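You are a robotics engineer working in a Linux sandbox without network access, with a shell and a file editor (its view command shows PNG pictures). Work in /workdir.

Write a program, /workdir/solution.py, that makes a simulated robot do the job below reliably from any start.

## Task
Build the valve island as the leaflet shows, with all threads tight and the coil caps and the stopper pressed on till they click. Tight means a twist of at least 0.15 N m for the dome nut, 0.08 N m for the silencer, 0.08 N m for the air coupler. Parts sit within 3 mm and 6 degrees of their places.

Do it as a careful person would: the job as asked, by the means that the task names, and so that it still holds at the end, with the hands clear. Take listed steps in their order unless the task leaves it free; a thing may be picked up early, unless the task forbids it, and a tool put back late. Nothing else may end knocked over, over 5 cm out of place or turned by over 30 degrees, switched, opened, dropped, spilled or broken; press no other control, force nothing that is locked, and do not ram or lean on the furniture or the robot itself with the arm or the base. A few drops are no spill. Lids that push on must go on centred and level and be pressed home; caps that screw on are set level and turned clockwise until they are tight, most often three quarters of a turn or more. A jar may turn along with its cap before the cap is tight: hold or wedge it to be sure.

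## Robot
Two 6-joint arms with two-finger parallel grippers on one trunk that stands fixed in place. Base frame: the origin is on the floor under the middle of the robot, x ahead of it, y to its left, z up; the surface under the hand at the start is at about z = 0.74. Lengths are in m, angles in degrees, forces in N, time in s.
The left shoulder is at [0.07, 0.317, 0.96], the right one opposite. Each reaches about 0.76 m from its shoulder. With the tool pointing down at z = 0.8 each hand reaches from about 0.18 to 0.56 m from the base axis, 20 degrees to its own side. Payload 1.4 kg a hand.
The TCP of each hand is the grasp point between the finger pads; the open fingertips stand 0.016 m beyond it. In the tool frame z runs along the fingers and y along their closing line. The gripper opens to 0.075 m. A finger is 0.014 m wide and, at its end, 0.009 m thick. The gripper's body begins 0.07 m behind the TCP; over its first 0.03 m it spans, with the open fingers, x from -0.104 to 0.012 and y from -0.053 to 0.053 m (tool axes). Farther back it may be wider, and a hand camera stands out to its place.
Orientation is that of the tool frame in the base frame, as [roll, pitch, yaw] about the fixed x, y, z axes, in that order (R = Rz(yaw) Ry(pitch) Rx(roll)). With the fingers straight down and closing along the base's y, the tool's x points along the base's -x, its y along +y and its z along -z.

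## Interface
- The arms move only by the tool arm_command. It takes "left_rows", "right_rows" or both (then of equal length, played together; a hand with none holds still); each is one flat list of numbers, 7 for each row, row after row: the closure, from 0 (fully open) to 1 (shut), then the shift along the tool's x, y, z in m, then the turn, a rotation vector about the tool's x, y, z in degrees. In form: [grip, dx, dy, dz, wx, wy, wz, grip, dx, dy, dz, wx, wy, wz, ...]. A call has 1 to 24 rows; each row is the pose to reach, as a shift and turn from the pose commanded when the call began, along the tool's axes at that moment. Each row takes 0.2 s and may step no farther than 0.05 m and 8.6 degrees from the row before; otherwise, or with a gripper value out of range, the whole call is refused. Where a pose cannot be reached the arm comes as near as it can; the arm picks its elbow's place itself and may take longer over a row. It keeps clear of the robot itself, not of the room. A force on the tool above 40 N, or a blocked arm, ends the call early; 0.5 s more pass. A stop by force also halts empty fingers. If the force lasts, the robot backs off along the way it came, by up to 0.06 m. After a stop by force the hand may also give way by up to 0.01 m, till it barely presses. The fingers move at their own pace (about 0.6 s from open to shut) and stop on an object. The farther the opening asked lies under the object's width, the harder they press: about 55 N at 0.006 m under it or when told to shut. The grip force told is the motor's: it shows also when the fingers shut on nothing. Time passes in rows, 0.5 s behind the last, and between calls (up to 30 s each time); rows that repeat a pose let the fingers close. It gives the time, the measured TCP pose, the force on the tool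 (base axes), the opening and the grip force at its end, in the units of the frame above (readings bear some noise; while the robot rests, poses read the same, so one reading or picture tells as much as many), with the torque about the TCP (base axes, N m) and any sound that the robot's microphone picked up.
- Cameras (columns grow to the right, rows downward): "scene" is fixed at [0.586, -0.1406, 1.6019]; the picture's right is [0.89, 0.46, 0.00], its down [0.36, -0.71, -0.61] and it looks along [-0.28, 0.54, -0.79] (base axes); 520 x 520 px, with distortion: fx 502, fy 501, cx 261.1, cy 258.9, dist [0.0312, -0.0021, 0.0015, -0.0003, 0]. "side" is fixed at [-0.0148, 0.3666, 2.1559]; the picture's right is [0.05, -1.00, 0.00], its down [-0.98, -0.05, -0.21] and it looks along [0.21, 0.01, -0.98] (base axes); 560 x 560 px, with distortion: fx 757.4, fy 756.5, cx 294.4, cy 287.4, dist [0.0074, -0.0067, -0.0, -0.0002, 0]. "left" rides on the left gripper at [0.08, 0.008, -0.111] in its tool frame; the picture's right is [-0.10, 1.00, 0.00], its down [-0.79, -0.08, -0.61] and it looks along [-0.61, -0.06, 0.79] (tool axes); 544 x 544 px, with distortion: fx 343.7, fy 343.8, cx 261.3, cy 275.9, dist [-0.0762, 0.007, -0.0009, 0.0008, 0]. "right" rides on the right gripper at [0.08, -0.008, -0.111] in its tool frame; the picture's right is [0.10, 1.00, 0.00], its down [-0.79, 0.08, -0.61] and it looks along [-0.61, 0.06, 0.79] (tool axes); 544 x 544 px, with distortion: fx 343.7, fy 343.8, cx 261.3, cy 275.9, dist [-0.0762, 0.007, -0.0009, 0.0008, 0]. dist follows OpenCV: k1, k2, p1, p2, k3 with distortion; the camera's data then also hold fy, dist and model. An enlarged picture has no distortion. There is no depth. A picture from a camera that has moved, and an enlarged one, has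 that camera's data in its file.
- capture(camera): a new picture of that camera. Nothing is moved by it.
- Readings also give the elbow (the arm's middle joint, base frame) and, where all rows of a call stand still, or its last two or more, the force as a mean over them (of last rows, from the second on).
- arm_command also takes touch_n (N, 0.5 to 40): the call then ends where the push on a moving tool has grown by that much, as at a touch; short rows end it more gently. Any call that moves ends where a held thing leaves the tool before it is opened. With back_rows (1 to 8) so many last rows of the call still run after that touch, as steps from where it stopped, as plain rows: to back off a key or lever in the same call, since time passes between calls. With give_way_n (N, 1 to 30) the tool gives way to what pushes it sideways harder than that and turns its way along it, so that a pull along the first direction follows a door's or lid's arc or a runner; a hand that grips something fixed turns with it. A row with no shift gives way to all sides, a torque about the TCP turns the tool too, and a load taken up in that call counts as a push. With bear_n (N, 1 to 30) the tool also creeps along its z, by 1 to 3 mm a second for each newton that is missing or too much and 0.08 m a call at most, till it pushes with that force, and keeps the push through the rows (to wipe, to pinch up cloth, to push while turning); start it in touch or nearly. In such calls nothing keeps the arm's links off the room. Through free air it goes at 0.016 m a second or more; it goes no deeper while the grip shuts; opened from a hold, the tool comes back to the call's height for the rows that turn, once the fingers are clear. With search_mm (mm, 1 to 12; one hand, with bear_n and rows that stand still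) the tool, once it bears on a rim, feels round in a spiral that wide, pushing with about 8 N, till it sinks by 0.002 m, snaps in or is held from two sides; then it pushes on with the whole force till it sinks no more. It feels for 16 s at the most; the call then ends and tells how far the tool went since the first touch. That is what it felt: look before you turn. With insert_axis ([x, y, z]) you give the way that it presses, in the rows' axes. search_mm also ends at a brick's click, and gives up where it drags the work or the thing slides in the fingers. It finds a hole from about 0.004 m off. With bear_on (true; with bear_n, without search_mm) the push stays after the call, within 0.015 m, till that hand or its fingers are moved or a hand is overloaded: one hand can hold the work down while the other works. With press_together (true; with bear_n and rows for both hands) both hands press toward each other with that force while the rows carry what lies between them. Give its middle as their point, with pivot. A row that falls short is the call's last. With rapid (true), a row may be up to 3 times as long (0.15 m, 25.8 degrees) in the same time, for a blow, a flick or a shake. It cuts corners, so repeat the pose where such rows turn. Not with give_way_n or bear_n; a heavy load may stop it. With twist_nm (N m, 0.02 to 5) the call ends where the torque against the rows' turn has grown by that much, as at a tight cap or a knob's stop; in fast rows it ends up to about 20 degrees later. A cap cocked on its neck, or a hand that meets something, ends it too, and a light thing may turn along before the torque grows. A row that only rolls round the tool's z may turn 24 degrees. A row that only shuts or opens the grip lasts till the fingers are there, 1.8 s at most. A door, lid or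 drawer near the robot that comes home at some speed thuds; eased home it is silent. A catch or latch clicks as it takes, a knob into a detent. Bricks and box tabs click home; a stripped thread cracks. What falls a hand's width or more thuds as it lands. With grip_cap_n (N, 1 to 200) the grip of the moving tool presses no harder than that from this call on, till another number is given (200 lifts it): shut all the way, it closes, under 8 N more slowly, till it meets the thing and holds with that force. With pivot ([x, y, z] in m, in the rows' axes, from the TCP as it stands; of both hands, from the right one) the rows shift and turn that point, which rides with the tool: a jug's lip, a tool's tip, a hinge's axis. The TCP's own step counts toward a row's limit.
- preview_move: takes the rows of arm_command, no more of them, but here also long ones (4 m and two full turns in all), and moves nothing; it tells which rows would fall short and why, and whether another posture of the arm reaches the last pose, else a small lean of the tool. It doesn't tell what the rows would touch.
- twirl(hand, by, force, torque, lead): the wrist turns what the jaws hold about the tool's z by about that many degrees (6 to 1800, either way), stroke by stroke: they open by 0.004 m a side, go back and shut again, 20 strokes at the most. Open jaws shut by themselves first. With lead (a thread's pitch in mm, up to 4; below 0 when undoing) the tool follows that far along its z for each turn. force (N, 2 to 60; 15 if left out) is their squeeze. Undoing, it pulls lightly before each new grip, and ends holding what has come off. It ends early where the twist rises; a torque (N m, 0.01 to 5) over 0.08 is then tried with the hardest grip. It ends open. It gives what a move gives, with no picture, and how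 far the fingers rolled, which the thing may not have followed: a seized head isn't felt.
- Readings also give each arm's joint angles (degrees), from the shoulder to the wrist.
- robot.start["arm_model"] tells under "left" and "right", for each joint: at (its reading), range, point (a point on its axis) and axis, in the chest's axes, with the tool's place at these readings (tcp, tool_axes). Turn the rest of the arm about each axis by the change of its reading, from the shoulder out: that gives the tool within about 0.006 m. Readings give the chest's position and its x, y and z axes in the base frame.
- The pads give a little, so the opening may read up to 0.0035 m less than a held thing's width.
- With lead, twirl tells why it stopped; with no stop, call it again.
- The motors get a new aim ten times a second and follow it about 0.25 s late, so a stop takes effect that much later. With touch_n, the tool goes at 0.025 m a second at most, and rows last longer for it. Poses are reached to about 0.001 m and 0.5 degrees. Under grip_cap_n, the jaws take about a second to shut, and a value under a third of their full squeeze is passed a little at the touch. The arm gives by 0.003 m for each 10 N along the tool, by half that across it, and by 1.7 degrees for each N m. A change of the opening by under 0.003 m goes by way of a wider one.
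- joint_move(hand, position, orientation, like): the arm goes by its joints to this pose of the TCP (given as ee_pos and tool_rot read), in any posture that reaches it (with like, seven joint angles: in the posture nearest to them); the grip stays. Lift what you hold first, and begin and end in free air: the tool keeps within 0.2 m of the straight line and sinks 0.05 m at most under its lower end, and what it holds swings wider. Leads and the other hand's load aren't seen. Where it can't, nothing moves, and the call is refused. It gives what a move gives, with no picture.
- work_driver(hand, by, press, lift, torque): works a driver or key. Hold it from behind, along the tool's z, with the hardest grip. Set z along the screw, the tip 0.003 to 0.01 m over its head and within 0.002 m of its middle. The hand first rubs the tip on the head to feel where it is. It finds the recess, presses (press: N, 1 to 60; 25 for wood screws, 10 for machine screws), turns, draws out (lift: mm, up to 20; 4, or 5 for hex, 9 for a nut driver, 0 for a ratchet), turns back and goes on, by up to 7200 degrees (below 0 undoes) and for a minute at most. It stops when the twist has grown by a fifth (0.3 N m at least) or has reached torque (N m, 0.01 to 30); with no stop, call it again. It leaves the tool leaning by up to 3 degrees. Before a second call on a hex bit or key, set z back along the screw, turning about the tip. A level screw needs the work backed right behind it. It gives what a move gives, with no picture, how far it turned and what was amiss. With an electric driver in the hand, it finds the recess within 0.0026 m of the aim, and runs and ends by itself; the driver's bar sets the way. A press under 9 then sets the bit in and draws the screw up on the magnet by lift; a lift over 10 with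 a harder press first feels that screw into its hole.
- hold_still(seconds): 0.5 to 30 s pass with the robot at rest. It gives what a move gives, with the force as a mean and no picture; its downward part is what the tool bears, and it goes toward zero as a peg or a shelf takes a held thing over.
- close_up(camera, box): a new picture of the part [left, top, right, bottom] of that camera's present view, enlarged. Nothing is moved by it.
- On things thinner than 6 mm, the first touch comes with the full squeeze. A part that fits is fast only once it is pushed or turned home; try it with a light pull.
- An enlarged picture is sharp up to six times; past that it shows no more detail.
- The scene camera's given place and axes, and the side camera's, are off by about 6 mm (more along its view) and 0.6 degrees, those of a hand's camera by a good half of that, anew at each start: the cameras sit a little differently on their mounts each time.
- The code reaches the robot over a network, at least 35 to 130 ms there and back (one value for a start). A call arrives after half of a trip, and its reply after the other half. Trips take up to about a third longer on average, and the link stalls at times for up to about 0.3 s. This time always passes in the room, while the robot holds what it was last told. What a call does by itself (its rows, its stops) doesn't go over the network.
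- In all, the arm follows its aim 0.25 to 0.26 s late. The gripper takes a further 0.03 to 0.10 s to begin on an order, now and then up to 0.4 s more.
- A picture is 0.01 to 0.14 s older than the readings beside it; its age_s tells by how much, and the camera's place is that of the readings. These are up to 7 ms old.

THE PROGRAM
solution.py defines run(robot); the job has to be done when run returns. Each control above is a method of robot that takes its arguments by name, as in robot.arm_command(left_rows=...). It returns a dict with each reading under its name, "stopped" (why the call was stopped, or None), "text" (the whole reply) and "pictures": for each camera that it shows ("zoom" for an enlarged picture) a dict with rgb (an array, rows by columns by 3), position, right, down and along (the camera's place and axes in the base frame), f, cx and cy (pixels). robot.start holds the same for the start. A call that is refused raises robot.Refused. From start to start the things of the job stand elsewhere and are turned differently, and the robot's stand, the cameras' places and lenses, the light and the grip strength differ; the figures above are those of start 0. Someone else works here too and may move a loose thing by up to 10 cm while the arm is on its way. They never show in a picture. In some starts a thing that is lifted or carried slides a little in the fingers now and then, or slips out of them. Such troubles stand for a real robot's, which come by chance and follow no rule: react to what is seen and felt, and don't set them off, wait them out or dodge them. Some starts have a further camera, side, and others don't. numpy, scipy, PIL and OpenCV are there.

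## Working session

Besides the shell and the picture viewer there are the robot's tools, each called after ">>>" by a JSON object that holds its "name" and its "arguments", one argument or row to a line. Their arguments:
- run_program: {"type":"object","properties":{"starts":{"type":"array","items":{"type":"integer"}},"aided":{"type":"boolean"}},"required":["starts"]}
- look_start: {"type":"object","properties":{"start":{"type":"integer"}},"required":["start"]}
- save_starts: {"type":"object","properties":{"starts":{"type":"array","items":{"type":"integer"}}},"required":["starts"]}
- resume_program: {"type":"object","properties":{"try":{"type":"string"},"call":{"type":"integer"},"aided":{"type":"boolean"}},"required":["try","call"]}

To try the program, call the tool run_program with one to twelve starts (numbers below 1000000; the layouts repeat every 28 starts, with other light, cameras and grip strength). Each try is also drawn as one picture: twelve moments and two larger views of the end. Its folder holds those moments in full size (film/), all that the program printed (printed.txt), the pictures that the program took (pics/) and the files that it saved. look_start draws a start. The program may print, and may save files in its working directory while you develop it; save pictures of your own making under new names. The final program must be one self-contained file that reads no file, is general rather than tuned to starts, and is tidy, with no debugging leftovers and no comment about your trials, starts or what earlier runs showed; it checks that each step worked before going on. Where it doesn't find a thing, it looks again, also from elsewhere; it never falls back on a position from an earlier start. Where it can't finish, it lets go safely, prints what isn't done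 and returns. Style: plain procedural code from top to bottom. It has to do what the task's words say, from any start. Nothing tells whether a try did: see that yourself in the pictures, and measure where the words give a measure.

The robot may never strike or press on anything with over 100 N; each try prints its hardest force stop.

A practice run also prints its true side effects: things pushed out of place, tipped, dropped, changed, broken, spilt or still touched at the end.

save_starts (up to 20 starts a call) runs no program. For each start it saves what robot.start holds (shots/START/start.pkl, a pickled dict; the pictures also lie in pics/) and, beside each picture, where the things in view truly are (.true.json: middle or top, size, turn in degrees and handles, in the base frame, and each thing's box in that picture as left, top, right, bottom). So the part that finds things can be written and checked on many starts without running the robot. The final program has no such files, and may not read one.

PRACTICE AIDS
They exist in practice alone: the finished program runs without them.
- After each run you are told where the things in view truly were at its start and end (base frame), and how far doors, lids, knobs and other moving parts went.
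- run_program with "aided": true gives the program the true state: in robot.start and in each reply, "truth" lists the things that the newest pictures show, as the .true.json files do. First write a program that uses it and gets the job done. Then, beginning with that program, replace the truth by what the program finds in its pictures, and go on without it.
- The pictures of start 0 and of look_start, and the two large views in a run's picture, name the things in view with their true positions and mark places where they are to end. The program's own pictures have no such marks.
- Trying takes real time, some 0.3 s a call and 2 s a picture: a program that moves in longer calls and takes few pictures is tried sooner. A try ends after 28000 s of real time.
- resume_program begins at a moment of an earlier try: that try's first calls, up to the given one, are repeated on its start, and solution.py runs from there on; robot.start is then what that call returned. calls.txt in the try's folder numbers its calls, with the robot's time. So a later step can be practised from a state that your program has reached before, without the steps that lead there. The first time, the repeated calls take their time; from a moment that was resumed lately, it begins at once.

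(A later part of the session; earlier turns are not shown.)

```bash
cd /workdir; cat src/n_job.py src/k_pushing.py
```

```text
# ---------------------------------------------------------------- the leaflet

def step(kind, places, height, entry, rest=0, lead=0.0):
    """Parts of one kind: their poses on the manifold, and how far above them they meet their pins or holes, and their threads.

    Half hidden by the fingers, a part looks farther from the camera than it is, by lead.
    """
    return [Record(kind=kind, pose=pose(p=np.array([x, y, height]) * MM), entry=entry * MM, rest=rest * MM, lead=lead * MM) for x, y in places]


STEPS = [step("gasket", [(x, -12) for x in STATIONS], PLATE, 12),
         step("valve", [(x, -12) for x in STATIONS], PLATE + 3, 9.5, lead=0.4),
         step("bar", [(0, -12)], 57, 15),
         step("nut", STUDS, 65, 7.1, 5.9, lead=0.4),
         step("coil", [(x, 25) for x in STATIONS], 39, 35, lead=1.7),
         step("cap", [(x, 25) for x in STATIONS], 65, 10, lead=1.1),
         step("silencer", VENTS, PLATE - 6, 7, 3, lead=1.0),
         step("coupler", [AIR_IN], PLATE - 6, 7.6, 3, lead=0.5),
         step("stopper", [FITTING], 26.5, 13, lead=1.3)]
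SEATS = list(itertools.chain(*STEPS))
PATIENCE = 800


def occupant(cell, seat):
    """The part that is on a seat, if any."""
    return next((t for t in cell.things if t.kind == seat.kind and t.seat is not None and norm((t.seat - seat.pose)[:2, 3]) < 5 * MM), None)


def is_done(cell, seat):
    return occupant(cell, seat) is not None and occupant(cell, seat).fast


def loose_parts(cell, kind):
    return [t for t in cell.things if t.kind == kind and t.seat is None]


def surroundings(cell, thing):
    """The obstacles as they will stand when a part's turn comes."""
    earlier = list(itertools.takewhile(lambda seat: seat.kind != thing.kind, SEATS))
    gone = [t for t in cell.things if any(t.kind == seat.kind for seat in earlier)]
    built = [columns_of(Record(kind=seat.kind, pose=manifold_pose(cell) @ seat.pose)) for seat in earlier]
    return np.vstack([obstacles(cell, [thing] + gone)] + built)


def adopt(cell, seat):
    """A part that is taken for loose but stands square on a seat becomes that seat's, yet to be checked."""
    driven = seat.kind in THREADED + PRESSED
    for thing in loose_parts(cell, seat.kind):
        own = inverse(manifold_pose(cell)) @ thing.pose
        offset, yaw = (own - seat.pose)[:3, 3], np.arctan2(own[1, 0], own[0, 0])
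        if norm(offset[:2]) < 3 * MM and own[2, 2] > 0.99 and offset[2] < (seat.entry + MM if driven else 2 * MM):
            if driven or np.cos(yaw * MODELS[seat.kind].symmetry) > 0.98:
                thing.seat = pose(turn(2, yaw if driven else np.round(yaw / np.pi) * np.pi), seat.pose[:3, 3] + UP * np.clip(offset[2], 0, seat.rest))
                return thing
    return None


def free_hands(cell):
    """Lets go of a part on its seat, draws the hands up, and sets a loose part down."""
    if cell.holder is not None:
        work_fingers(cell, cell.holder, 0)
    if cell.holder is not None and cell.arms[cell.holder].width < 3 * MM:
        cell.arms[cell.holder].load, cell.holder = np.zeros((0, 3)), None
    if cell.holder is not None and cell.handled.seat is not None:
        let_go(cell, cell.holder, cell.handled)
    for hand, arm in cell.arms.items():
        if arm.opening == 0 and hand != cell.holder:
            work_fingers(cell, hand, min(arm.width + 10 * MM, FULL_OPENING))
        if tool_pose(cell, hand)[2, 3] < TABLE + 0.1:
            glide(cell, hand, [backed_off(tool_pose(cell, hand), HOVER)], last=0.015)
    if cell.P[MANIFOLD, MANIFOLD][0, 0] > (10 * MM) ** 2:
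        regain_manifold(cell)
    if cell.holder is not None:
        put_aside(cell, cell.handled)


def recover(cell):
    """After a mishap: frees the hands, forgets where the parts near it were, and looks anew."""
    free_hands(cell)
    if cell.handled is not None:
        place = middle_of(cell.handled)
        cell.things = [t for t in cell.things if t.seat is not None or t.kind not in WANTED or norm(middle_of(t) - place) > 0.08]
    loosen_manifold(cell, 2 * MM)
    survey(cell)


def recheck(cell):
    """Looks again at the gaskets and coils that nothing holds down yet, for a mishap may have pulled one off."""
    for seat in SEATS:
        stack = [t for t in cell.things if t.seat is not None and norm((t.seat - seat.pose)[:2, 3]) < MM]
        if seat.kind in ("gasket", "coil") and is_done(cell, seat) and len(stack) == 1:
            check_seat(cell, None, stack[0], seat)


def gather(cell):
    """Pushes up the loose parts that no grasp will suit when their turn comes."""
    left_alone, upset = loose_parts(cell, "bar"), False
    cell.tried = []
    for attempt in range(10):
        try:
            if upset:
                recover(cell)
            upset = False
            parts = [t for kind in WANTED for t in loose_parts(cell, kind) if all(t is not other for other in left_alone)]
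            thing = next((t for t in parts if stranded(cell, t)), None)
            if thing is None:
                return
            if not push_part(cell, thing):
                left_alone.append(thing)
        except (RuntimeError, cell.robot.Refused) as mishap:
            print(f"pushing: {mishap}")
            upset = True
    free_hands(cell)


def fetch(cell, seat):
    """Takes a loose part a step toward a seat; gives it once it has entered there, still held."""
    if not loose_parts(cell, seat.kind):
        search(cell, survey(cell), lambda: loose_parts(cell, seat.kind), 20)
    if not loose_parts(cell, seat.kind):
        raise RuntimeError(f"no {seat.kind} is to be found")
    plan = plan_move(cell, loose_parts(cell, seat.kind), seat)
    if plan is None or plan.cost > 2 * STRANDED:
        thing = loose_parts(cell, seat.kind)[0] if plan is None else plan.thing
        if stranded(cell, thing) and push_part(cell, thing):
            return None
    if plan is None:
        raise RuntimeError(f"no grasp is open on a {seat.kind}")
    if not take(cell, plan):
        return None
    if plan.seat is None:
        return put_aside(cell, plan.thing, functools.partial(onward_costs, cell, seat))
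    enter(cell, plan, seat)
    return plan.thing


def work_on(cell, seat):
    """Does the next thing that a seat needs: finds a part, moves it nearer, or fits and fastens it."""
    cell.sounds = ""
    thing = occupant(cell, seat) or adopt(cell, seat) or fetch(cell, seat)
    if thing is None:
        return
    cell.handled, hand = thing, cell.holder
    if thing.kind in THREADED:
        if hand is not None:
            start_thread(cell, hand, thing)
        hand = screw_in(cell, hand, thing, seat)
    elif hand is not None:
        press_home(cell, hand, over_seat(cell, thing.seat, 0), (8, 12) if thing.kind in PRESSED else (3,))
        let_go(cell, hand, thing)
    elif thing.kind in PRESSED:
        hand = push_top(cell, thing)
        thing.presses += 1
    thing.fast = thing.kind not in PRESSED or clicked(cell) or thing.presses > 1
    check_seat(cell, hand, thing, seat)


def finish_seat(cell, seat):
    """Works on a seat, and on any earlier one that has come undone, till it is done or too many tries have failed."""
    upset, mishaps, began = False, 0, cell.clock
    cell.tried = []
    for attempt in range(24):
        try:
            if upset:
                recover(cell)
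                if mishaps % 4 == 2:
                    recheck(cell)
            upset = False
            work_on(cell, next(seat for seat in SEATS if not is_done(cell, seat)))
        except (RuntimeError, cell.robot.Refused) as mishap:
            print(f"{seat.kind}: {mishap}")
            upset, mishaps = True, mishaps + 1
        if is_done(cell, seat):
            return
        if mishaps > 12 or cell.clock - began > PATIENCE:
            break
    raise RuntimeError(f"the {seat.kind} could not be fitted")


def withdraw(cell):
    """Frees the hands and folds the arms away, as far as that goes."""
    for attempt in range(3):
        try:
            free_hands(cell)
            for hand in SIDE:
                park(cell, hand)
            return
        except (RuntimeError, cell.robot.Refused) as mishap:
            print(f"withdrawing: {mishap}")
            cell.P[MANIFOLD, MANIFOLD] = np.diag([5 * MM, 5 * MM, 2 * DEG]) ** 2


def run(robot):
    cell = new_cell(robot)
    try:
        get_bearings(cell)
        take_inventory(cell)
        for seat in SEATS:
            if seat.kind == "bar":
                gather(cell)
            finish_seat(cell, seat)
    except (RuntimeError, robot.Refused) as mishap:
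        print(f"Giving up: {mishap}")
    withdraw(cell)
    missing = [seat.kind for seat in SEATS if not is_done(cell, seat)]
    print("Not done: " + ", ".join(missing) if missing else "The valve island is built.")


# ---------------------------------------------------------------- pushing a part to where it can be gripped
#
# The pusher is the end of the shut fingers or, for a longer reach, the end of the bar, held aslope.

STRANDED = 11
FAIR_PICK = 6
LIFTS = (20 * MM, 70 * MM)
FINGER_END = TIP_CORNERS * [1, 0.01, 1]
BAR_END = np.array([[89, -8, 0], [89, 8, 0]]) * MM
BAR_GRASPS = [Record(site=place, tool=grasp_at(place, side, tilt * DEG), opening=place.width, cost=4 + place.cost + abs(tilt) / 40)
              for place in (site((-x, 0, 4), 90, 16, 1, 55, x / 40) for x in (20, 45, 68)) for side in (1, -1) for tilt in (-20, 0, 20, 35, 46)]


def stranded(cell, thing):
    """Whether a part lies so that there will be no fair grasp on it."""
    columns = surroundings(cell, thing)
    return not any(grasp.cost < STRANDED for count in (1500, 12000, 40000) for hand in working_hands(cell)
                   for grasp in rough_grasps(cell, hand, thing, count, columns))


def push_ways(cell, thing):
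    """The shifts that take a part, without meeting anything, toward places where it could be gripped, and what each leaves to do."""
    lengths, place, columns = np.arange(0, 0.26, 0.015)[:, None], SITES[thing.kind][0], surroundings(cell, thing)
    ways = copies(48)[:, :3, 0] * lengths[..., None]
    ends = middle_of(thing) * [1, 1, 0] + TABLE * UP + ways
    gaps = gap_to(obstacles(cell, [thing]), apply(thing.pose, body_balls(thing.kind)[:, :3]) + ways[:, :, None]).min(-1)
    x, y, _ = np.moveaxis(apply(inverse(cell.bench), ends), -1, 0)
    free = np.logical_and.accumulate((gaps > min(gaps[0, 0] - MM, 6 * MM)) & (abs(x) < 0.52) & (y > -0.14)
                                     & (ends[..., 0] > min(ends[0, 0, 0] - MM, 0.18)))
    grasps = copies(12)[:, None] @ np.array([grasp_at(place, 1, tilt * DEG) for tilt in (-28, -10, 15, 32, 46)])
    tools = np.array([pose(p=end) @ grasps for end in ends[free]]).reshape(-1, 4, 4)
    costs = np.full(free.shape, 20.0)
    for hand in working_hands(cell):
        costs[free] = np.minimum(costs[free], 2 * pose_costs(cell, hand, tools, place.width + 12 * MM, columns).reshape(-1, 60).min(1))
    costs[1:] = (costs[1:] + costs[:-1]) / 2
    left = np.minimum.accumulate((np.where(costs < 12, costs, np.inf) + lengths / 0.01)[::-1])[::-1] - lengths / 0.01
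    good = free & (lengths > 0.025) & (lengths < 0.125) & (left < np.inf)
    return Record(ways=ways[good], costs=(left + lengths / 0.06)[good])


def lifted_off(poses, load, height):
    """Tool poses drawn up from those of a push; a held bar is also drawn back along itself."""
    if not len(load):
        return backed_off(poses, height + 15 * MM)
    poses, outward = poses.copy(), poses[..., :3, :3] @ load[norm(load).argmax(), :3]
    poses[..., :3, 3] += height * UP - 35 * MM * outward / norm(outward)[..., None]
    return poses


def strew_pushes(random, thing, pushes, grip, count):
    """Random tool poses at which pushes begin and end, with the fingers or, if grip gives its pose in the tool frame, with the bar."""
    k = random.integers(len(pushes.ways), size=count)
    ahead, askew = pushes.ways[k] / norm(pushes.ways[k])[:, None], random.normal(0, 12, count) * DEG
    headings = np.arctan2(ahead[:, 1], ahead[:, 0]) + askew + random.integers(4, size=count) * np.pi / 2
    angles = np.c_[headings, random.uniform([-55, -20], [35, 20], (count, 2)) * DEG]
    R = Rotation.from_euler("ZYX", angles).as_matrix() @ FINGERS_DOWN
    corners, middle = apply(thing.pose, MODELS[thing.kind].corners), middle_of(thing)
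    height, run_up = np.ptp(corners[:, 2]), random.uniform(8 * MM, 22 * MM, count)
    end = FINGER_END if grip is None else apply(grip, BAR_END)
    places = middle + ahead * (((corners - middle) @ ahead.T).min(0) - 9 * MM - run_up)[:, None] - R @ end.mean(0)
    costs = pushes.costs[k] + 6 * abs(np.sin(2 * askew)) + 2 * abs(angles[:, 2])
    if grip is not None:
        along = R @ grip[:3, 0]
        slope, forward = -along[:, 2], (along * ahead).sum(1)
        places += along * (np.minimum(10 * MM, 0.4 * height / np.maximum(slope, 0.01)) * (forward < 0.7))[:, None]
        costs += np.where((slope > 0.07) & (slope < 0.7) & (forward > -0.35), 4 * slope, np.inf)
    places[:, 2] = corners[:, 2].min() + min(0.6 * height - 7 * MM, MM) - (R[:, 2] @ end.T).min(1)
    starts, stops = np.tile(np.eye(4), (2, count, 1, 1))
    starts[:, :3, :3] = stops[:, :3, :3] = R
    starts[:, :3, 3], stops[:, :3, 3] = places, places + pushes.ways[k] + ahead * run_up[:, None]
    return starts, stops, costs, pushes.ways[k]


def best_push(cell, hand, thing, pushes, grip, count):
    """The best of some random pushes, judged by the postures and by the narrowest gap on the way."""
    starts, stops, costs, ways = strew_pushes(cell.random, thing, pushes, grip, count)
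    columns = obstacles(cell, [thing] + ([] if grip is None else loose_parts(cell, "bar")))
    with_part, opening = np.vstack([columns, columns_of(thing)]), 0 if grip is None else 16 * MM
    load = np.zeros((0, 4)) if grip is None else np.c_[apply(grip, body_balls("bar")[:, :3]), body_balls("bar")[:, 3]]
    for poses, near in ((starts, with_part), (stops, columns)):
        good = np.isfinite(costs)
        costs[good] += pose_costs(cell, hand, poses[good], opening, near, 70 * MM)
    stages = [(lifted_off(starts, load, height), with_part) for height in LIFTS] + [(starts, with_part)]
    stages += [(lifted_off(stops, load, height), columns) for height in LIFTS]
    gaps = np.where(np.isfinite(costs), 1.0, 0)
    for poses, near in stages + [(starts + (stops - starts) * share, columns) for share in np.linspace(1, 0.1, 10)]:
        good = gaps > 3 * MM
        gaps[good] = np.minimum(gaps[good], clearance(near, poses[good], np.vstack([load, hand_balls(opening)])))
    costs += np.where(gaps > 3 * MM, 25 * np.exp(-abs(gaps) / (5 * MM)), np.inf)
    best = costs.argmin()
    return Record(cost=costs[best], gap=gaps[best], hand=hand, start=starts[best], stop=stops[best], load=load, way=ways[best], pick=None)


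def picking_costs(cell, hand, grasp, poses, columns):
    """What a grasp costs on the bar at each of some poses."""
    tools = poses.reshape(-1, 4, 4) @ grasp.tool
    return np.minimum(pose_costs(cell, hand, tools, grasp.opening + 10 * MM, columns) + repeat_costs(cell, tools), 30)


def plan_push(cell, thing, pushes):
    """The best push for a part; pick is the plan by which the bar has to be taken for it, if any."""
    plans = [best_push(cell, hand, thing, pushes, None, 4000) for hand in working_hands(cell)]
    for bar in loose_parts(cell, "bar"):
        columns, starts = obstacles(cell, [bar]), bar.pose @ copies(2)
        spots = free_spots(cell, "bar", columns).reshape(-1, 4, 4)
        spots = spots[clearance(columns, spots, body_balls("bar")) > 12 * MM]
        for hand, grasp in itertools.product(working_hands(cell), BAR_GRASPS):
            costs = picking_costs(cell, hand, grasp, np.vstack([starts, spots]), columns) + FAIR_PICK * (np.arange(len(spots) + 2) > 1)
            if costs.min() < 2 * FAIR_PICK:
                push = best_push(cell, hand, thing, pushes, inverse(grasp.tool), 15000)
                push.cost += grasp.cost + costs.min()
                push.pick = Record(cost=costs[:2].min(), hand=hand, thing=bar, grasp=grasp, start=starts[costs[:2].argmin()])
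                plans.append(push)
    return min(plans, key=lambda plan: plan.cost)


def take_bar(cell, pick):
    """Takes the bar as planned for a push, and tells whether it did; one that lies badly for that is only laid better."""
    if pick.cost < FAIR_PICK:
        return take(cell, pick)
    onward = functools.partial(picking_costs, cell, pick.hand, pick.grasp)
    plan = plan_relay(cell, pick.thing, onward)
    if plan.cost == np.inf:
        raise RuntimeError("no grasp is open on the bar")
    if take(cell, plan):
        put_aside(cell, pick.thing, onward)
    return False


def sweep(cell, push, held):
    """Brings the pusher down behind a part, moves it slowly along the table, and lifts it off; tells whether the way there was clear."""
    hand, postures = push.hand, []
    low, high = (lifted_off(push.start, push.load, height) for height in LIFTS)
    goal = joints_for(cell, hand, high)
    if gaps_along(cell, hand, route(cell, hand, goal, held), obstacles(cell, held)).min() < 2 * MM:
        return False
    travel(cell, hand, goal, None if held else MM, held)
    measure_manifold(cell, shoot(cell, hand))
    glide(cell, hand, [low])
    stops = [tool_pose(cell, hand), push.start, push.stop] + [lifted_off(push.stop, push.load, height) for height in LIFTS]
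    for start, end in zip(stops, stops[1:]):
        postures += straight(cell, hand, start, end, paced(norm((end - start)[:3, 3]), 4 * MM, 8 * MM, 3 * MM))
    loosen_manifold(cell, 3 * MM)
    drive(cell, hand, [row(q) for q in postures + postures[-1:]])
    return True


def look_closer(cell, thing):
    """Measures a loose part with a hand's camera; one that is not there is struck off, and False is given."""
    view = look_at(cell, middle_of(thing), (0.2, 0.38))
    if view is None:
        return True
    follow(cell, thing)
    if not measure_part(cell, view_part(cell, view.hand, thing, 0.02), thing):
        take_stock(cell, view)
    return any(thing is other for other in cell.things)


def push_part(cell, thing):
    """Pushes a part once toward a place where it can be gripped, and finds it again; gives False if no push is open."""
    pushes = push_ways(cell, thing)
    push = plan_push(cell, thing, pushes) if len(pushes.ways) and thing.kind != "bar" else Record(cost=np.inf)
    if push.cost == np.inf:
        return False
    if not look_closer(cell, thing):
        return True
    pushes, held = push_ways(cell, thing), [] if push.pick is None else [push.pick.thing]
    if not len(pushes.ways) or held and not take_bar(cell, push.pick):
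        return True
    for attempt in range(3):
        push = best_push(cell, push.hand, thing, pushes, held_pose(cell) if held else None, 60000)
        if push.cost < np.inf and sweep(cell, push, held):
            thing.pose = moved(thing.pose, push.way)
            break
    if held:
        put_aside(cell, held[0])
    cell.things, cell.handled = others_than(cell, thing), thing
    if gap_to(columns_of(cell.things[0]), middle_of(thing)) < 0.15:
        regain_manifold(cell)
    search(cell, survey(cell), lambda: shortfall(cell, thing.kind) <= 0, 6)
    return True
```

```bash
cd /workdir; cat src/j_grasps.py
```

```text
# ---------------------------------------------------------------- choosing grasps
#
# A part goes to its seat in one grasp where that suits both ends. Otherwise it is taken
# in any way that works, and set down upright on a free spot from which a good grasp is open.

TIP = 16 * MM
HOVER = 35 * MM
TIP_CORNERS = np.array([[x, y, TIP] for x in (-6 * MM, 6 * MM) for y in (-0.5, 0.5)])


def site(point, line, width, floor, force=30, cost=0.0):
    """Where a part is gripped: the point, the closing line's angle about z, the width, the tips' lowest height."""
    return Record(point=np.array(point) * MM, axis=turn(2, line * DEG)[:, 0], width=width * MM, floor=floor * MM, force=force, cost=cost)


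SITES = {
    "gasket": [site((0, 0, 1.5), 90, 48, 0, 20), site((0, 0, 1.5), 0, 24, 0, 20, 1.0)],
    "valve": [site((0, 3, 21), 0, 22, 10)],
    "bar": [site((0, 0, 4), 90, 16, 1, 40)],
    "nut": [site((0, 0, 5.5), 90, 10, 3.5)],
    "coil": [site((0, 0, 18), 0, 22, 9)],
    "cap": [site((0, 0, 7), 0, 18, 2.5)],
    "silencer": [site((0, 0, 11), 90, 17, 9)],
    "coupler": [site((0, 0, 31), 0, 21.8, 20)],
    "stopper": [site((0, 0, 21), 0, 15, 16)],
}
TILT_COST = {"gasket": 4, "valve": 1, "bar": 3, "nut": 6, "coil": 1, "cap": 2, "silencer": 6, "coupler": 6, "stopper": 2}


def grasp_at(place, side, tilt):
    """The tool's pose in the part's frame, with its y along one side of the closing line and tilted about that."""
    R = np.c_[np.cross(side * place.axis, UP), side * place.axis, UP] @ turn(1, -tilt) @ FINGERS_DOWN
    G = pose(R, place.point - R[:, 2] * (7 + 7 * abs(tilt)) * MM)
    return moved(G, UP * max(place.floor - apply(G, TIP_CORNERS)[:, 2].min(), 0))


GRASPS = {kind: [Record(site=place, tool=grasp_at(place, side, tilt), opening=place.width, cost=place.cost + TILT_COST[kind] * abs(tilt))
                 for place in places for side in (1, -1)[:1 + (MODELS[kind].symmetry == 1)] for tilt in np.array([-22, -12, 0, 12, 25, 35]) * DEG]
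          for kind, places in SITES.items()}


def copies(repeats):
    """The turns about z under which a part stays the same."""
    return np.array([pose(turn(2, angle)) for angle in np.arange(repeats or 24) * 2 * np.pi / (repeats or 24)])


def backed_off(poses, distance):
    """Tool poses drawn back from a part: upward between the fingers, or along them where they point toward the platform."""
    back, line = -poses[..., :3, 2], poses[..., :3, 1]
    upward = UP - line * line[..., 2:] * (abs(line[..., 2:]) > 0.15)
    near = (poses[..., 0, 3] < 0.21) & (abs(poses[..., 1, 3]) < 0.48) & (back[..., 0] > 0)
    poses = poses.copy()
    poses[..., :3, 3] += distance * np.where(near[..., None], back, upward / norm(upward)[..., None])
    return poses


def table_gaps(poses, balls):
    """The hand's room over the table at each pose; the fingertips may touch it."""
    return np.where(above_table(poses, balls * [1, 1, 1, 0]) > -3 * MM, above_table(poses, balls[balls[:, 2] < -0.015]) + 2 * MM, -1)


def sight_gaps(poses, lift):
    """By how much the camera's line of sight to the fingertips' place at each tool pose clears the platform on the way there."""
    tips, eyes = poses @ np.r_[TIP * UP, 1], backed_off(poses, lift) @ camera_mount("left")[:, 3]
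    return gap_to(FIXED_COLUMNS[:1], np.linspace(tips, eyes, 16)[..., :3]).min(0)


def pose_costs(cell, hand, poses, opening, columns, lift=HOVER):
    """How awkward each tool pose is, along with the way to it; infinite where it cannot be had."""
    balls = hand_balls(opening)
    q, above = joints_for(cell, hand, poses), joints_for(cell, hand, backed_off(poses, lift))
    room = np.minimum(room_in_joints(q), room_in_joints(above))
    good = np.flatnonzero((room > 0) & (q[:, 0] * SIDE[hand] > -80 * DEG))
    gaps = np.full(len(poses), -1.0)
    gaps[good] = table_gaps(poses[good], balls)
    good = np.flatnonzero(gaps > -1.5 * MM)
    gaps[good] = np.minimum(gaps[good], clearance(columns, poses[good], balls))
    gaps[good] = np.minimum(gaps[good], sight_gaps(poses[good], lift) - 4 * MM)
    near = (gaps > -1.5 * MM) & (poses[:, 0, 3] < 0.36)
    gaps[near] = np.minimum(gaps[near], np.minimum(gap_to_itself(hand, q[near]), gap_to_itself(hand, above[near])) / 2)
    good = gaps > -1.5 * MM
    costs = np.full(len(poses), np.inf)
    costs[good] = (3 * np.exp(-gaps[good] / (3 * MM)) + 3 * np.exp(-room[good] / (8 * DEG)) + 0.15 * q[good, 5] ** 2
                   + 1.2 * np.exp((cell.arms[hand].easy_elbow - np.minimum(q, above)[good, 2]) / (12 * DEG)))
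    return costs


def mixed_costs(cell, hand, tools, openings, columns, lift=HOVER):
    """The costs of tool poses whose openings differ along the first axis."""
    openings = np.round(np.asarray(openings) / (2 * MM)) * 2 * MM
    costs = np.empty(tools.shape[:-2])
    for opening in np.unique(openings):
        some = openings == opening
        costs[some] = pose_costs(cell, hand, tools[some].reshape(-1, 4, 4), opening, columns, lift).reshape(costs[some].shape)
    return costs


def grasp_costs(cell, hand, kind, poses, margin, columns, lift=HOVER):
    """The cost of the hand's pose for each good grasp (rows) with the part at each pose (columns), and those poses."""
    tools = poses @ np.array([grasp.tool for grasp in GRASPS[kind]])[:, None]
    return mixed_costs(cell, hand, tools, [grasp.opening + 2 * margin for grasp in GRASPS[kind]], columns, lift), tools


def repeat_costs(cell, tools):
    """A charge on tool poses like those at which something has failed."""
    return sum(2.5 * np.exp(-norm((tools - failed)[..., :3, 3]) / 0.04 - ((tools - failed)[..., :3, :3] ** 2).sum((-1, -2)) / 1.5)
               for failed in cell.tried)


def going_costs(cell, hand, tools):
    """What it costs to go and grip at some tool poses."""
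    return 0.3 * norm(joints_for(cell, hand, tools) - cell.arms[hand].q) + repeat_costs(cell, tools)


def seating_costs(cell, hand, seat, columns):
    """The cost of each good grasp at a seat, and the part's best pose there in the manifold's frame."""
    poses = seat.pose @ copies(ROUND if seat.kind in THREADED else MODELS[seat.kind].symmetry)
    costs, tools = grasp_costs(cell, hand, seat.kind, manifold_pose(cell) @ poses, 2.5 * MM, columns, seat.entry + 30 * MM)
    costs += repeat_costs(cell, tools)
    if seat.kind in THREADED:
        costs = np.mean([np.roll(costs, k, 1) for k in range(5)], 0)
    return costs.min(1) + [grasp.cost for grasp in GRASPS[seat.kind]], poses[costs.argmin(1)]


def working_hands(cell):
    return [hand for hand, arm in cell.arms.items() if arm.calibrated]


def plan_direct(cell, thing, seat):
    """The best single grasp from a part's place to its seat."""
    columns, starts = obstacles(cell, [thing]), thing.pose @ copies(MODELS[thing.kind].symmetry)
    plans = []
    for hand in working_hands(cell):
        costs, tools = grasp_costs(cell, hand, thing.kind, starts, 5 * MM, columns)
        back, goals = seating_costs(cell, hand, seat, columns)
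        costs += going_costs(cell, hand, tools) + back[:, None]
        k, copy = np.unravel_index(costs.argmin(), costs.shape)
        plans.append(Record(cost=costs.min(), hand=hand, thing=thing, grasp=GRASPS[thing.kind][k], start=starts[copy], seat=goals[k]))
    return min(plans, key=lambda plan: plan.cost)


# ---------------------------------------------------------------- moving a part to a better place

SKIN_STEP = 2 * MM
RELAY_COST = 2.5
LYING_COST = 25


def skin_of(shape):
    """Points all over a part's outside; for each the closing line through it, and the part's width and middle along that."""
    counts = np.ceil(np.ptp(shape.corners, axis=0) / SKIN_STEP - 0.1)
    grid = np.stack(np.meshgrid(*[np.arange(n) - (n - 1) / 2 for n in counts]), -1).reshape(-1, 3) * SKIN_STEP + shape.middle
    points, axes = [], []
    for solid in shape.solids:
        heights = grid @ solid.normals.T - solid.offsets
        k, face = np.nonzero((heights > -SKIN_STEP) & (heights.max(1, keepdims=True) <= 0))
        normals = solid.normals[face]
        on_face = grid[k] - normals * heights[k, face][:, None]
        bare = np.all([((on_face + 0.3 * MM * normals) @ s.normals.T - s.offsets).max(1) > 0 for s in shape.solids], 0)
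        bare &= (on_face @ solid.normals.T - solid.offsets).max(1) < 0.01 * MM
        points += list(on_face[bare])
        axes += [n if abs(n[2]) > 0.99 else n * [1, 1, 0] / norm(n[:2]) for n in normals[bare]]
    points, axes = np.array(points), np.array(axes)
    spans = [((points - p) @ axis)[norm(np.cross(points - p, axis)) < 2.5 * MM] for p, axis in zip(points, axes)]
    low, high = np.array([[span.min(), span.max()] for span in spans]).T
    return Record(points=points, axes=axes, widths=high - low, middles=points + axes * (low + high)[:, None] / 2, centre=points.mean(0))


SKINS = {kind: skin_of(MODELS[kind]) for kind in SITES}


def releases_of(kind):
    """The attitudes in which a part may be let go, those in which it then settles, and what each costs."""
    shape, centre = MODELS[kind], SKINS[kind].centre
    foot = shape.corners[shape.corners[:, 2] < 0.5 * MM] - centre
    ways = [(np.eye(4), np.eye(4), 0.0)]
    for way, share in itertools.product(copies(12)[:, :3, 0], (0.4, 0.7, 1)):
        edge = (foot @ way).max()
        lean = share * min(np.arctan2(edge, 1.1 * shape.corners[:, 2].max()), np.arcsin(min(8 * MM / edge, 1)))
        ways.append((resting(shape, UP * np.cos(lean) - way * np.sin(lean)), np.eye(4), 4 * share ** 2))
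    for copy, up in itertools.product(copies(shape.symmetry or 12), shape.lying):
        rest = resting(shape, copy[:3, :3] @ up)
        ways.append((rest, rest, LYING_COST * (1 - rest[2, 2])))
    return Record(poses=np.array([way[0] for way in ways]), rests=np.array([way[1] for way in ways]), costs=np.array([way[2] for way in ways]))


RELEASES = {kind: releases_of(kind) for kind in SITES}


def release_costs(kind, tools, opening):
    """The cost of each way to let go (columns) of a part that is held with some tool poses in its frame (rows)."""
    poses = (pose(p=TABLE * UP) @ RELEASES[kind].poses @ tools[:, None]).reshape(-1, 4, 4)
    gaps = np.full(len(poses), -1.0)
    steep = (poses[:, 2, 2] < -0.35) & (abs(poses[:, 2, 1]) < 0.7)
    gaps[steep] = table_gaps(poses[steep], hand_balls(opening + 8 * MM))
    costs = np.where(gaps > 0, 3 * np.exp(-abs(gaps) / (4 * MM)) + 2 * (1 + poses[:, 2, 2]), np.inf)
    return costs.reshape(len(tools), -1) + RELEASES[kind].costs


def strew_grasps(random, thing, count):
    """Random tool poses round a part that keep the fingertips over its support; some stand askew to the faces they grip."""
    skin, T = SKINS[thing.kind], thing.pose
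    k = random.choice(np.flatnonzero((abs(skin.axes @ T[2, :3]) < 0.6) & (abs(skin.widths - 0.029) < 0.023)), count)
    R = Rotation.from_euler("ZYX", random.uniform([-180, -68, -45], [180, 48, 45], (count, 3)), degrees=True).as_matrix() @ FINGERS_DOWN
    axes = skin.axes[k] @ T[:3, :3].T
    turning = np.cross(R[:, :, 1], axes * np.sign((axes * R[:, :, 1]).sum(1))[:, None])
    turning /= np.sinc(np.arcsin(np.minimum(norm(turning), 1)) / np.pi)[:, None]
    askew = np.minimum(np.clip(random.uniform(-25, 50, count), 0, 42) * DEG, norm(turning))
    rest = turning * (askew / norm(turning))[:, None]
    openings = skin.widths[k] + askew * random.uniform(8 * MM, 26 * MM, count)
    tools, squared = np.tile(np.eye(4), (2, count, 1, 1))
    tools[:, :3, :3] = Rotation.from_rotvec(turning - rest).as_matrix() @ R
    squared[:, :3, :3] = Rotation.from_rotvec(turning).as_matrix() @ R
    middles = apply(T, skin.middles[k])
    tools[:, :3, 3] = middles - (tools[:, :3, :3] @ random.uniform([-3 * MM, 0, 5 * MM], [3 * MM, 0, 14 * MM], (count, 3))[..., None])[..., 0]
    floors = (tools[:, 2, 3] + TIP * tools[:, 2, 2] - 6 * MM * abs(tools[:, 2, 0]) - (openings / 2 + 6 * MM) * abs(tools[:, 2, 1])
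              - apply(T, MODELS[thing.kind].corners)[:, 2].min())
    tools[:, :3, 3] += (backed_off(tools, 1.0) - tools)[:, :3, 3] * (np.maximum(-floors, 0) / np.sqrt(1 - tools[:, 2, 1] ** 2))[:, None]
    squared[:, :3, 3] = middles + Rotation.from_rotvec(rest).apply(tools[:, :3, 3] - middles)
    return Record(k=k, tools=tools, squared=squared, askew=askew, openings=openings, floors=floors)


def between_fingers(points, tools, margin):
    """For each tool pose, where points lie along its closing line; zero for those beside the fingers."""
    x, y, z = ((points - tools[:, None, :3, 3]) @ tools[:, :3, :3]).T
    heel = np.interp(z, [-44 * MM, 0, TIP], [-95 * MM, -14 * MM, -6 * MM])
    return (y * ((z < TIP - 0.3 * MM + margin) & (x < 6 * MM + margin) & (x > heel - margin))).T


def rough_grasps(cell, hand, thing, count, columns):
    """The best few of many random grasps that bite well and let the part be set down."""
    skin, many = SKINS[thing.kind], strew_grasps(cell.random, thing, count)
    points, widths, own = apply(thing.pose, skin.points), skin.widths[many.k], inverse(thing.pose)
    lever = norm(np.cross(skin.middles - skin.centre, skin.axes))[many.k]
    costs = (mixed_costs(cell, hand, many.tools, many.openings + 8 * MM, columns) + going_costs(cell, hand, many.tools)
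             + 11 * many.askew + 1.5 * (1 + many.tools[:, 2, 2]) + lever / 0.025)
    sideways = np.interp(-many.squared[:, :3, 2] @ thing.pose[:3, 2], [0.3, 0.6], [LYING_COST, 0])
    order, grasps = np.argsort(costs + sideways)[:min(np.isfinite(costs).sum(), 1200)], []
    for some in [order[first:first + 100] for first in range(0, len(order), 100)]:
        held, half = between_fingers(points, many.squared[some], 0), widths[some, None] / 2
        met = held * (between_fingers(points, backed_off(many.tools[some], 1.5 * MM * (thing.kind != "gasket")), 0) != 0)
        area = np.minimum((met > half - MM).sum(1), (met < MM - half).sum(1)) * SKIN_STEP ** 2
        passed = np.max([abs(between_fingers(points, backed_off(many.tools[some], d), 2 * MM)).max(1) for d in (0, 9 * MM)], 0)
        area *= 4 if thing.kind == "gasket" else 1
        good = (area > 10 * MM ** 2) & (abs(held) < half + 1.2 * MM).all(1) & (passed < many.openings[some] / 2 + 1.5 * MM)
        for k, bite in zip(some[good], area[good]):
            place = Record(point=skin.middles[many.k[k]], axis=skin.axes[many.k[k]], width=widths[k],
                           floor=many.floors[k] * (many.floors[k] > MM), force=20 if thing.kind == "gasket" else 50)
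            grasp = Record(site=place, tool=own @ many.tools[k], squared=own @ many.squared[k], opening=many.openings[k],
                           cost=costs[k] + 70 * MM ** 2 / bite)
            grasp.promise = grasp.cost + release_costs(thing.kind, grasp.squared[None], place.width).min()
            grasps.append(grasp)
    return sorted((grasp for grasp in grasps if grasp.promise < np.inf), key=lambda grasp: grasp.promise)[:6]


def free_spots(cell, kind, columns):
    """Poses at some places amid the things on the table, well apart, with room round them and within easy reach."""
    count, tried = (24, 1500) if kind == "bar" else (9, 500)
    places = table_places(cell.bench, (-0.42, 0.42), (-0.08, 0.24), 0.015)
    reach = np.array([norm((places - shoulder(hand))[:, :2]) for hand in working_hands(cell)])
    merits = np.minimum(gap_to(columns, places + [0, 0, 2 * MM]), 0.08) - 0.25 * abs(reach - 0.38).min(0)
    merits += 0.015 * (reach.max(0) < 0.5) - (places[:, 0] < 0.25) + 0.005 * cell.random.random(len(places))
    inside = (places[:, :2] @ cell.ground[:, :2].T + cell.ground[:, 2]).max(1) < -0.035
    spots = []
    for place in places[inside][np.argsort(-merits[inside])[:tried]]:
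        if len(spots) < count and all(norm(place - spot) > 0.07 for spot in spots):
            spots.append(place)
    return np.array([pose(p=spot) @ copies(12) for spot in spots])


def body_balls(kind):
    """Points all over a part's outline, as balls without size."""
    solids = MODELS[kind].solids
    points = [np.linspace(a, b, int(norm(b - a) / (8 * MM)) + 2)[1:] for s in solids for ring in (s.a, s.b)
              for a, b in zip(ring[::1 + len(ring) // 8], np.roll(ring[::1 + len(ring) // 8], 1, 0))]
    return np.c_[np.vstack(points), np.zeros(sum(map(len, points)))]


def onward_costs(cell, seat, spots, columns):
    """What it will cost to bring a part to a seat from each of some upright poses."""
    costs = np.min([(grasp_costs(cell, hand, seat.kind, spots.reshape(-1, 4, 4), 5 * MM, columns)[0]
                     + seating_costs(cell, hand, seat, columns)[0][:, None]).min(0) for hand in working_hands(cell)], 0)
    repeats = MODELS[seat.kind].symmetry or 12
    return np.minimum(np.tile(costs.reshape(len(spots), repeats, -1).min(1), repeats).ravel(), 20)


def plan_release(cell, hand, thing, tool, width, spots, onward, columns):
    """Where to let go of a part that is held with a tool pose in its frame; one that has to lie is laid with its top toward the arm."""
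    spots, ways = spots.reshape(-1, 4, 4), RELEASES[thing.kind]
    first = release_costs(thing.kind, tool[None], width)[0]
    best = Record(cost=np.inf)
    for k in np.argsort(first)[:12]:
        if first[k] + onward.min() + 2 < best.cost:
            poses, rests = spots @ ways.poses[k], spots @ ways.rests[k]
            inward = (shoulder(hand) - rests[:, :3, 3]) * [1, 1, 0]
            gaps = clearance(columns, rests, body_balls(thing.kind))
            costs = (first[k] + pose_costs(cell, hand, poses @ tool, width + 8 * MM, columns) + repeat_costs(cell, poses @ tool)
                     + 2 * norm((poses - thing.pose)[:, :3, 3]) + np.where(gaps > 10 * MM, 20 * np.exp(-abs(gaps) / (7 * MM)), np.inf)
                     + np.where(rests[:, 2, 2] > 0.9, onward, onward.min() + 4 - 4 * (rests[:, :3, 2] * inward).sum(1) / norm(inward)))
            if costs.min() < best.cost:
                best = Record(cost=costs.min(), pose=poses[costs.argmin()], rest=rests[costs.argmin()])
    return best


def plan_relay(cell, thing, later_costs):
    """The best grasp with which to set a part down on a spot that later_costs(spots, columns) favours."""
    columns = obstacles(cell, [thing])
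    spots = free_spots(cell, thing.kind, columns)
    onward = later_costs(spots, columns)
    best = Record(cost=np.inf)
    for count in (2000, 12000, 60000):
        for hand in working_hands(cell):
            for grasp in rough_grasps(cell, hand, thing, count, columns):
                if RELAY_COST + grasp.promise + onward.min() < best.cost:
                    cost = RELAY_COST + grasp.cost + plan_release(cell, hand, thing, grasp.squared, grasp.site.width, spots, onward, columns).cost
                    best = min(best, Record(cost=cost, hand=hand, thing=thing, grasp=grasp, start=thing.pose, seat=None), key=lambda plan: plan.cost)
        if best.cost < onward.min() + np.log(count) + 2:
            break
    return best


def plan_move(cell, things, seat):
    """The cheapest next move that brings one of some like parts to a seat or nearer to it, or None."""
    best = min((plan_direct(cell, thing, seat) for thing in things), key=lambda plan: plan.cost)
    for thing in things:
        if best.cost > (RELAY_COST + 4 if best.seat is not None else 14):
            best = min(best, plan_relay(cell, thing, functools.partial(onward_costs, cell, seat)), key=lambda plan: plan.cost)
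    return best if best.cost < np.inf else None
```

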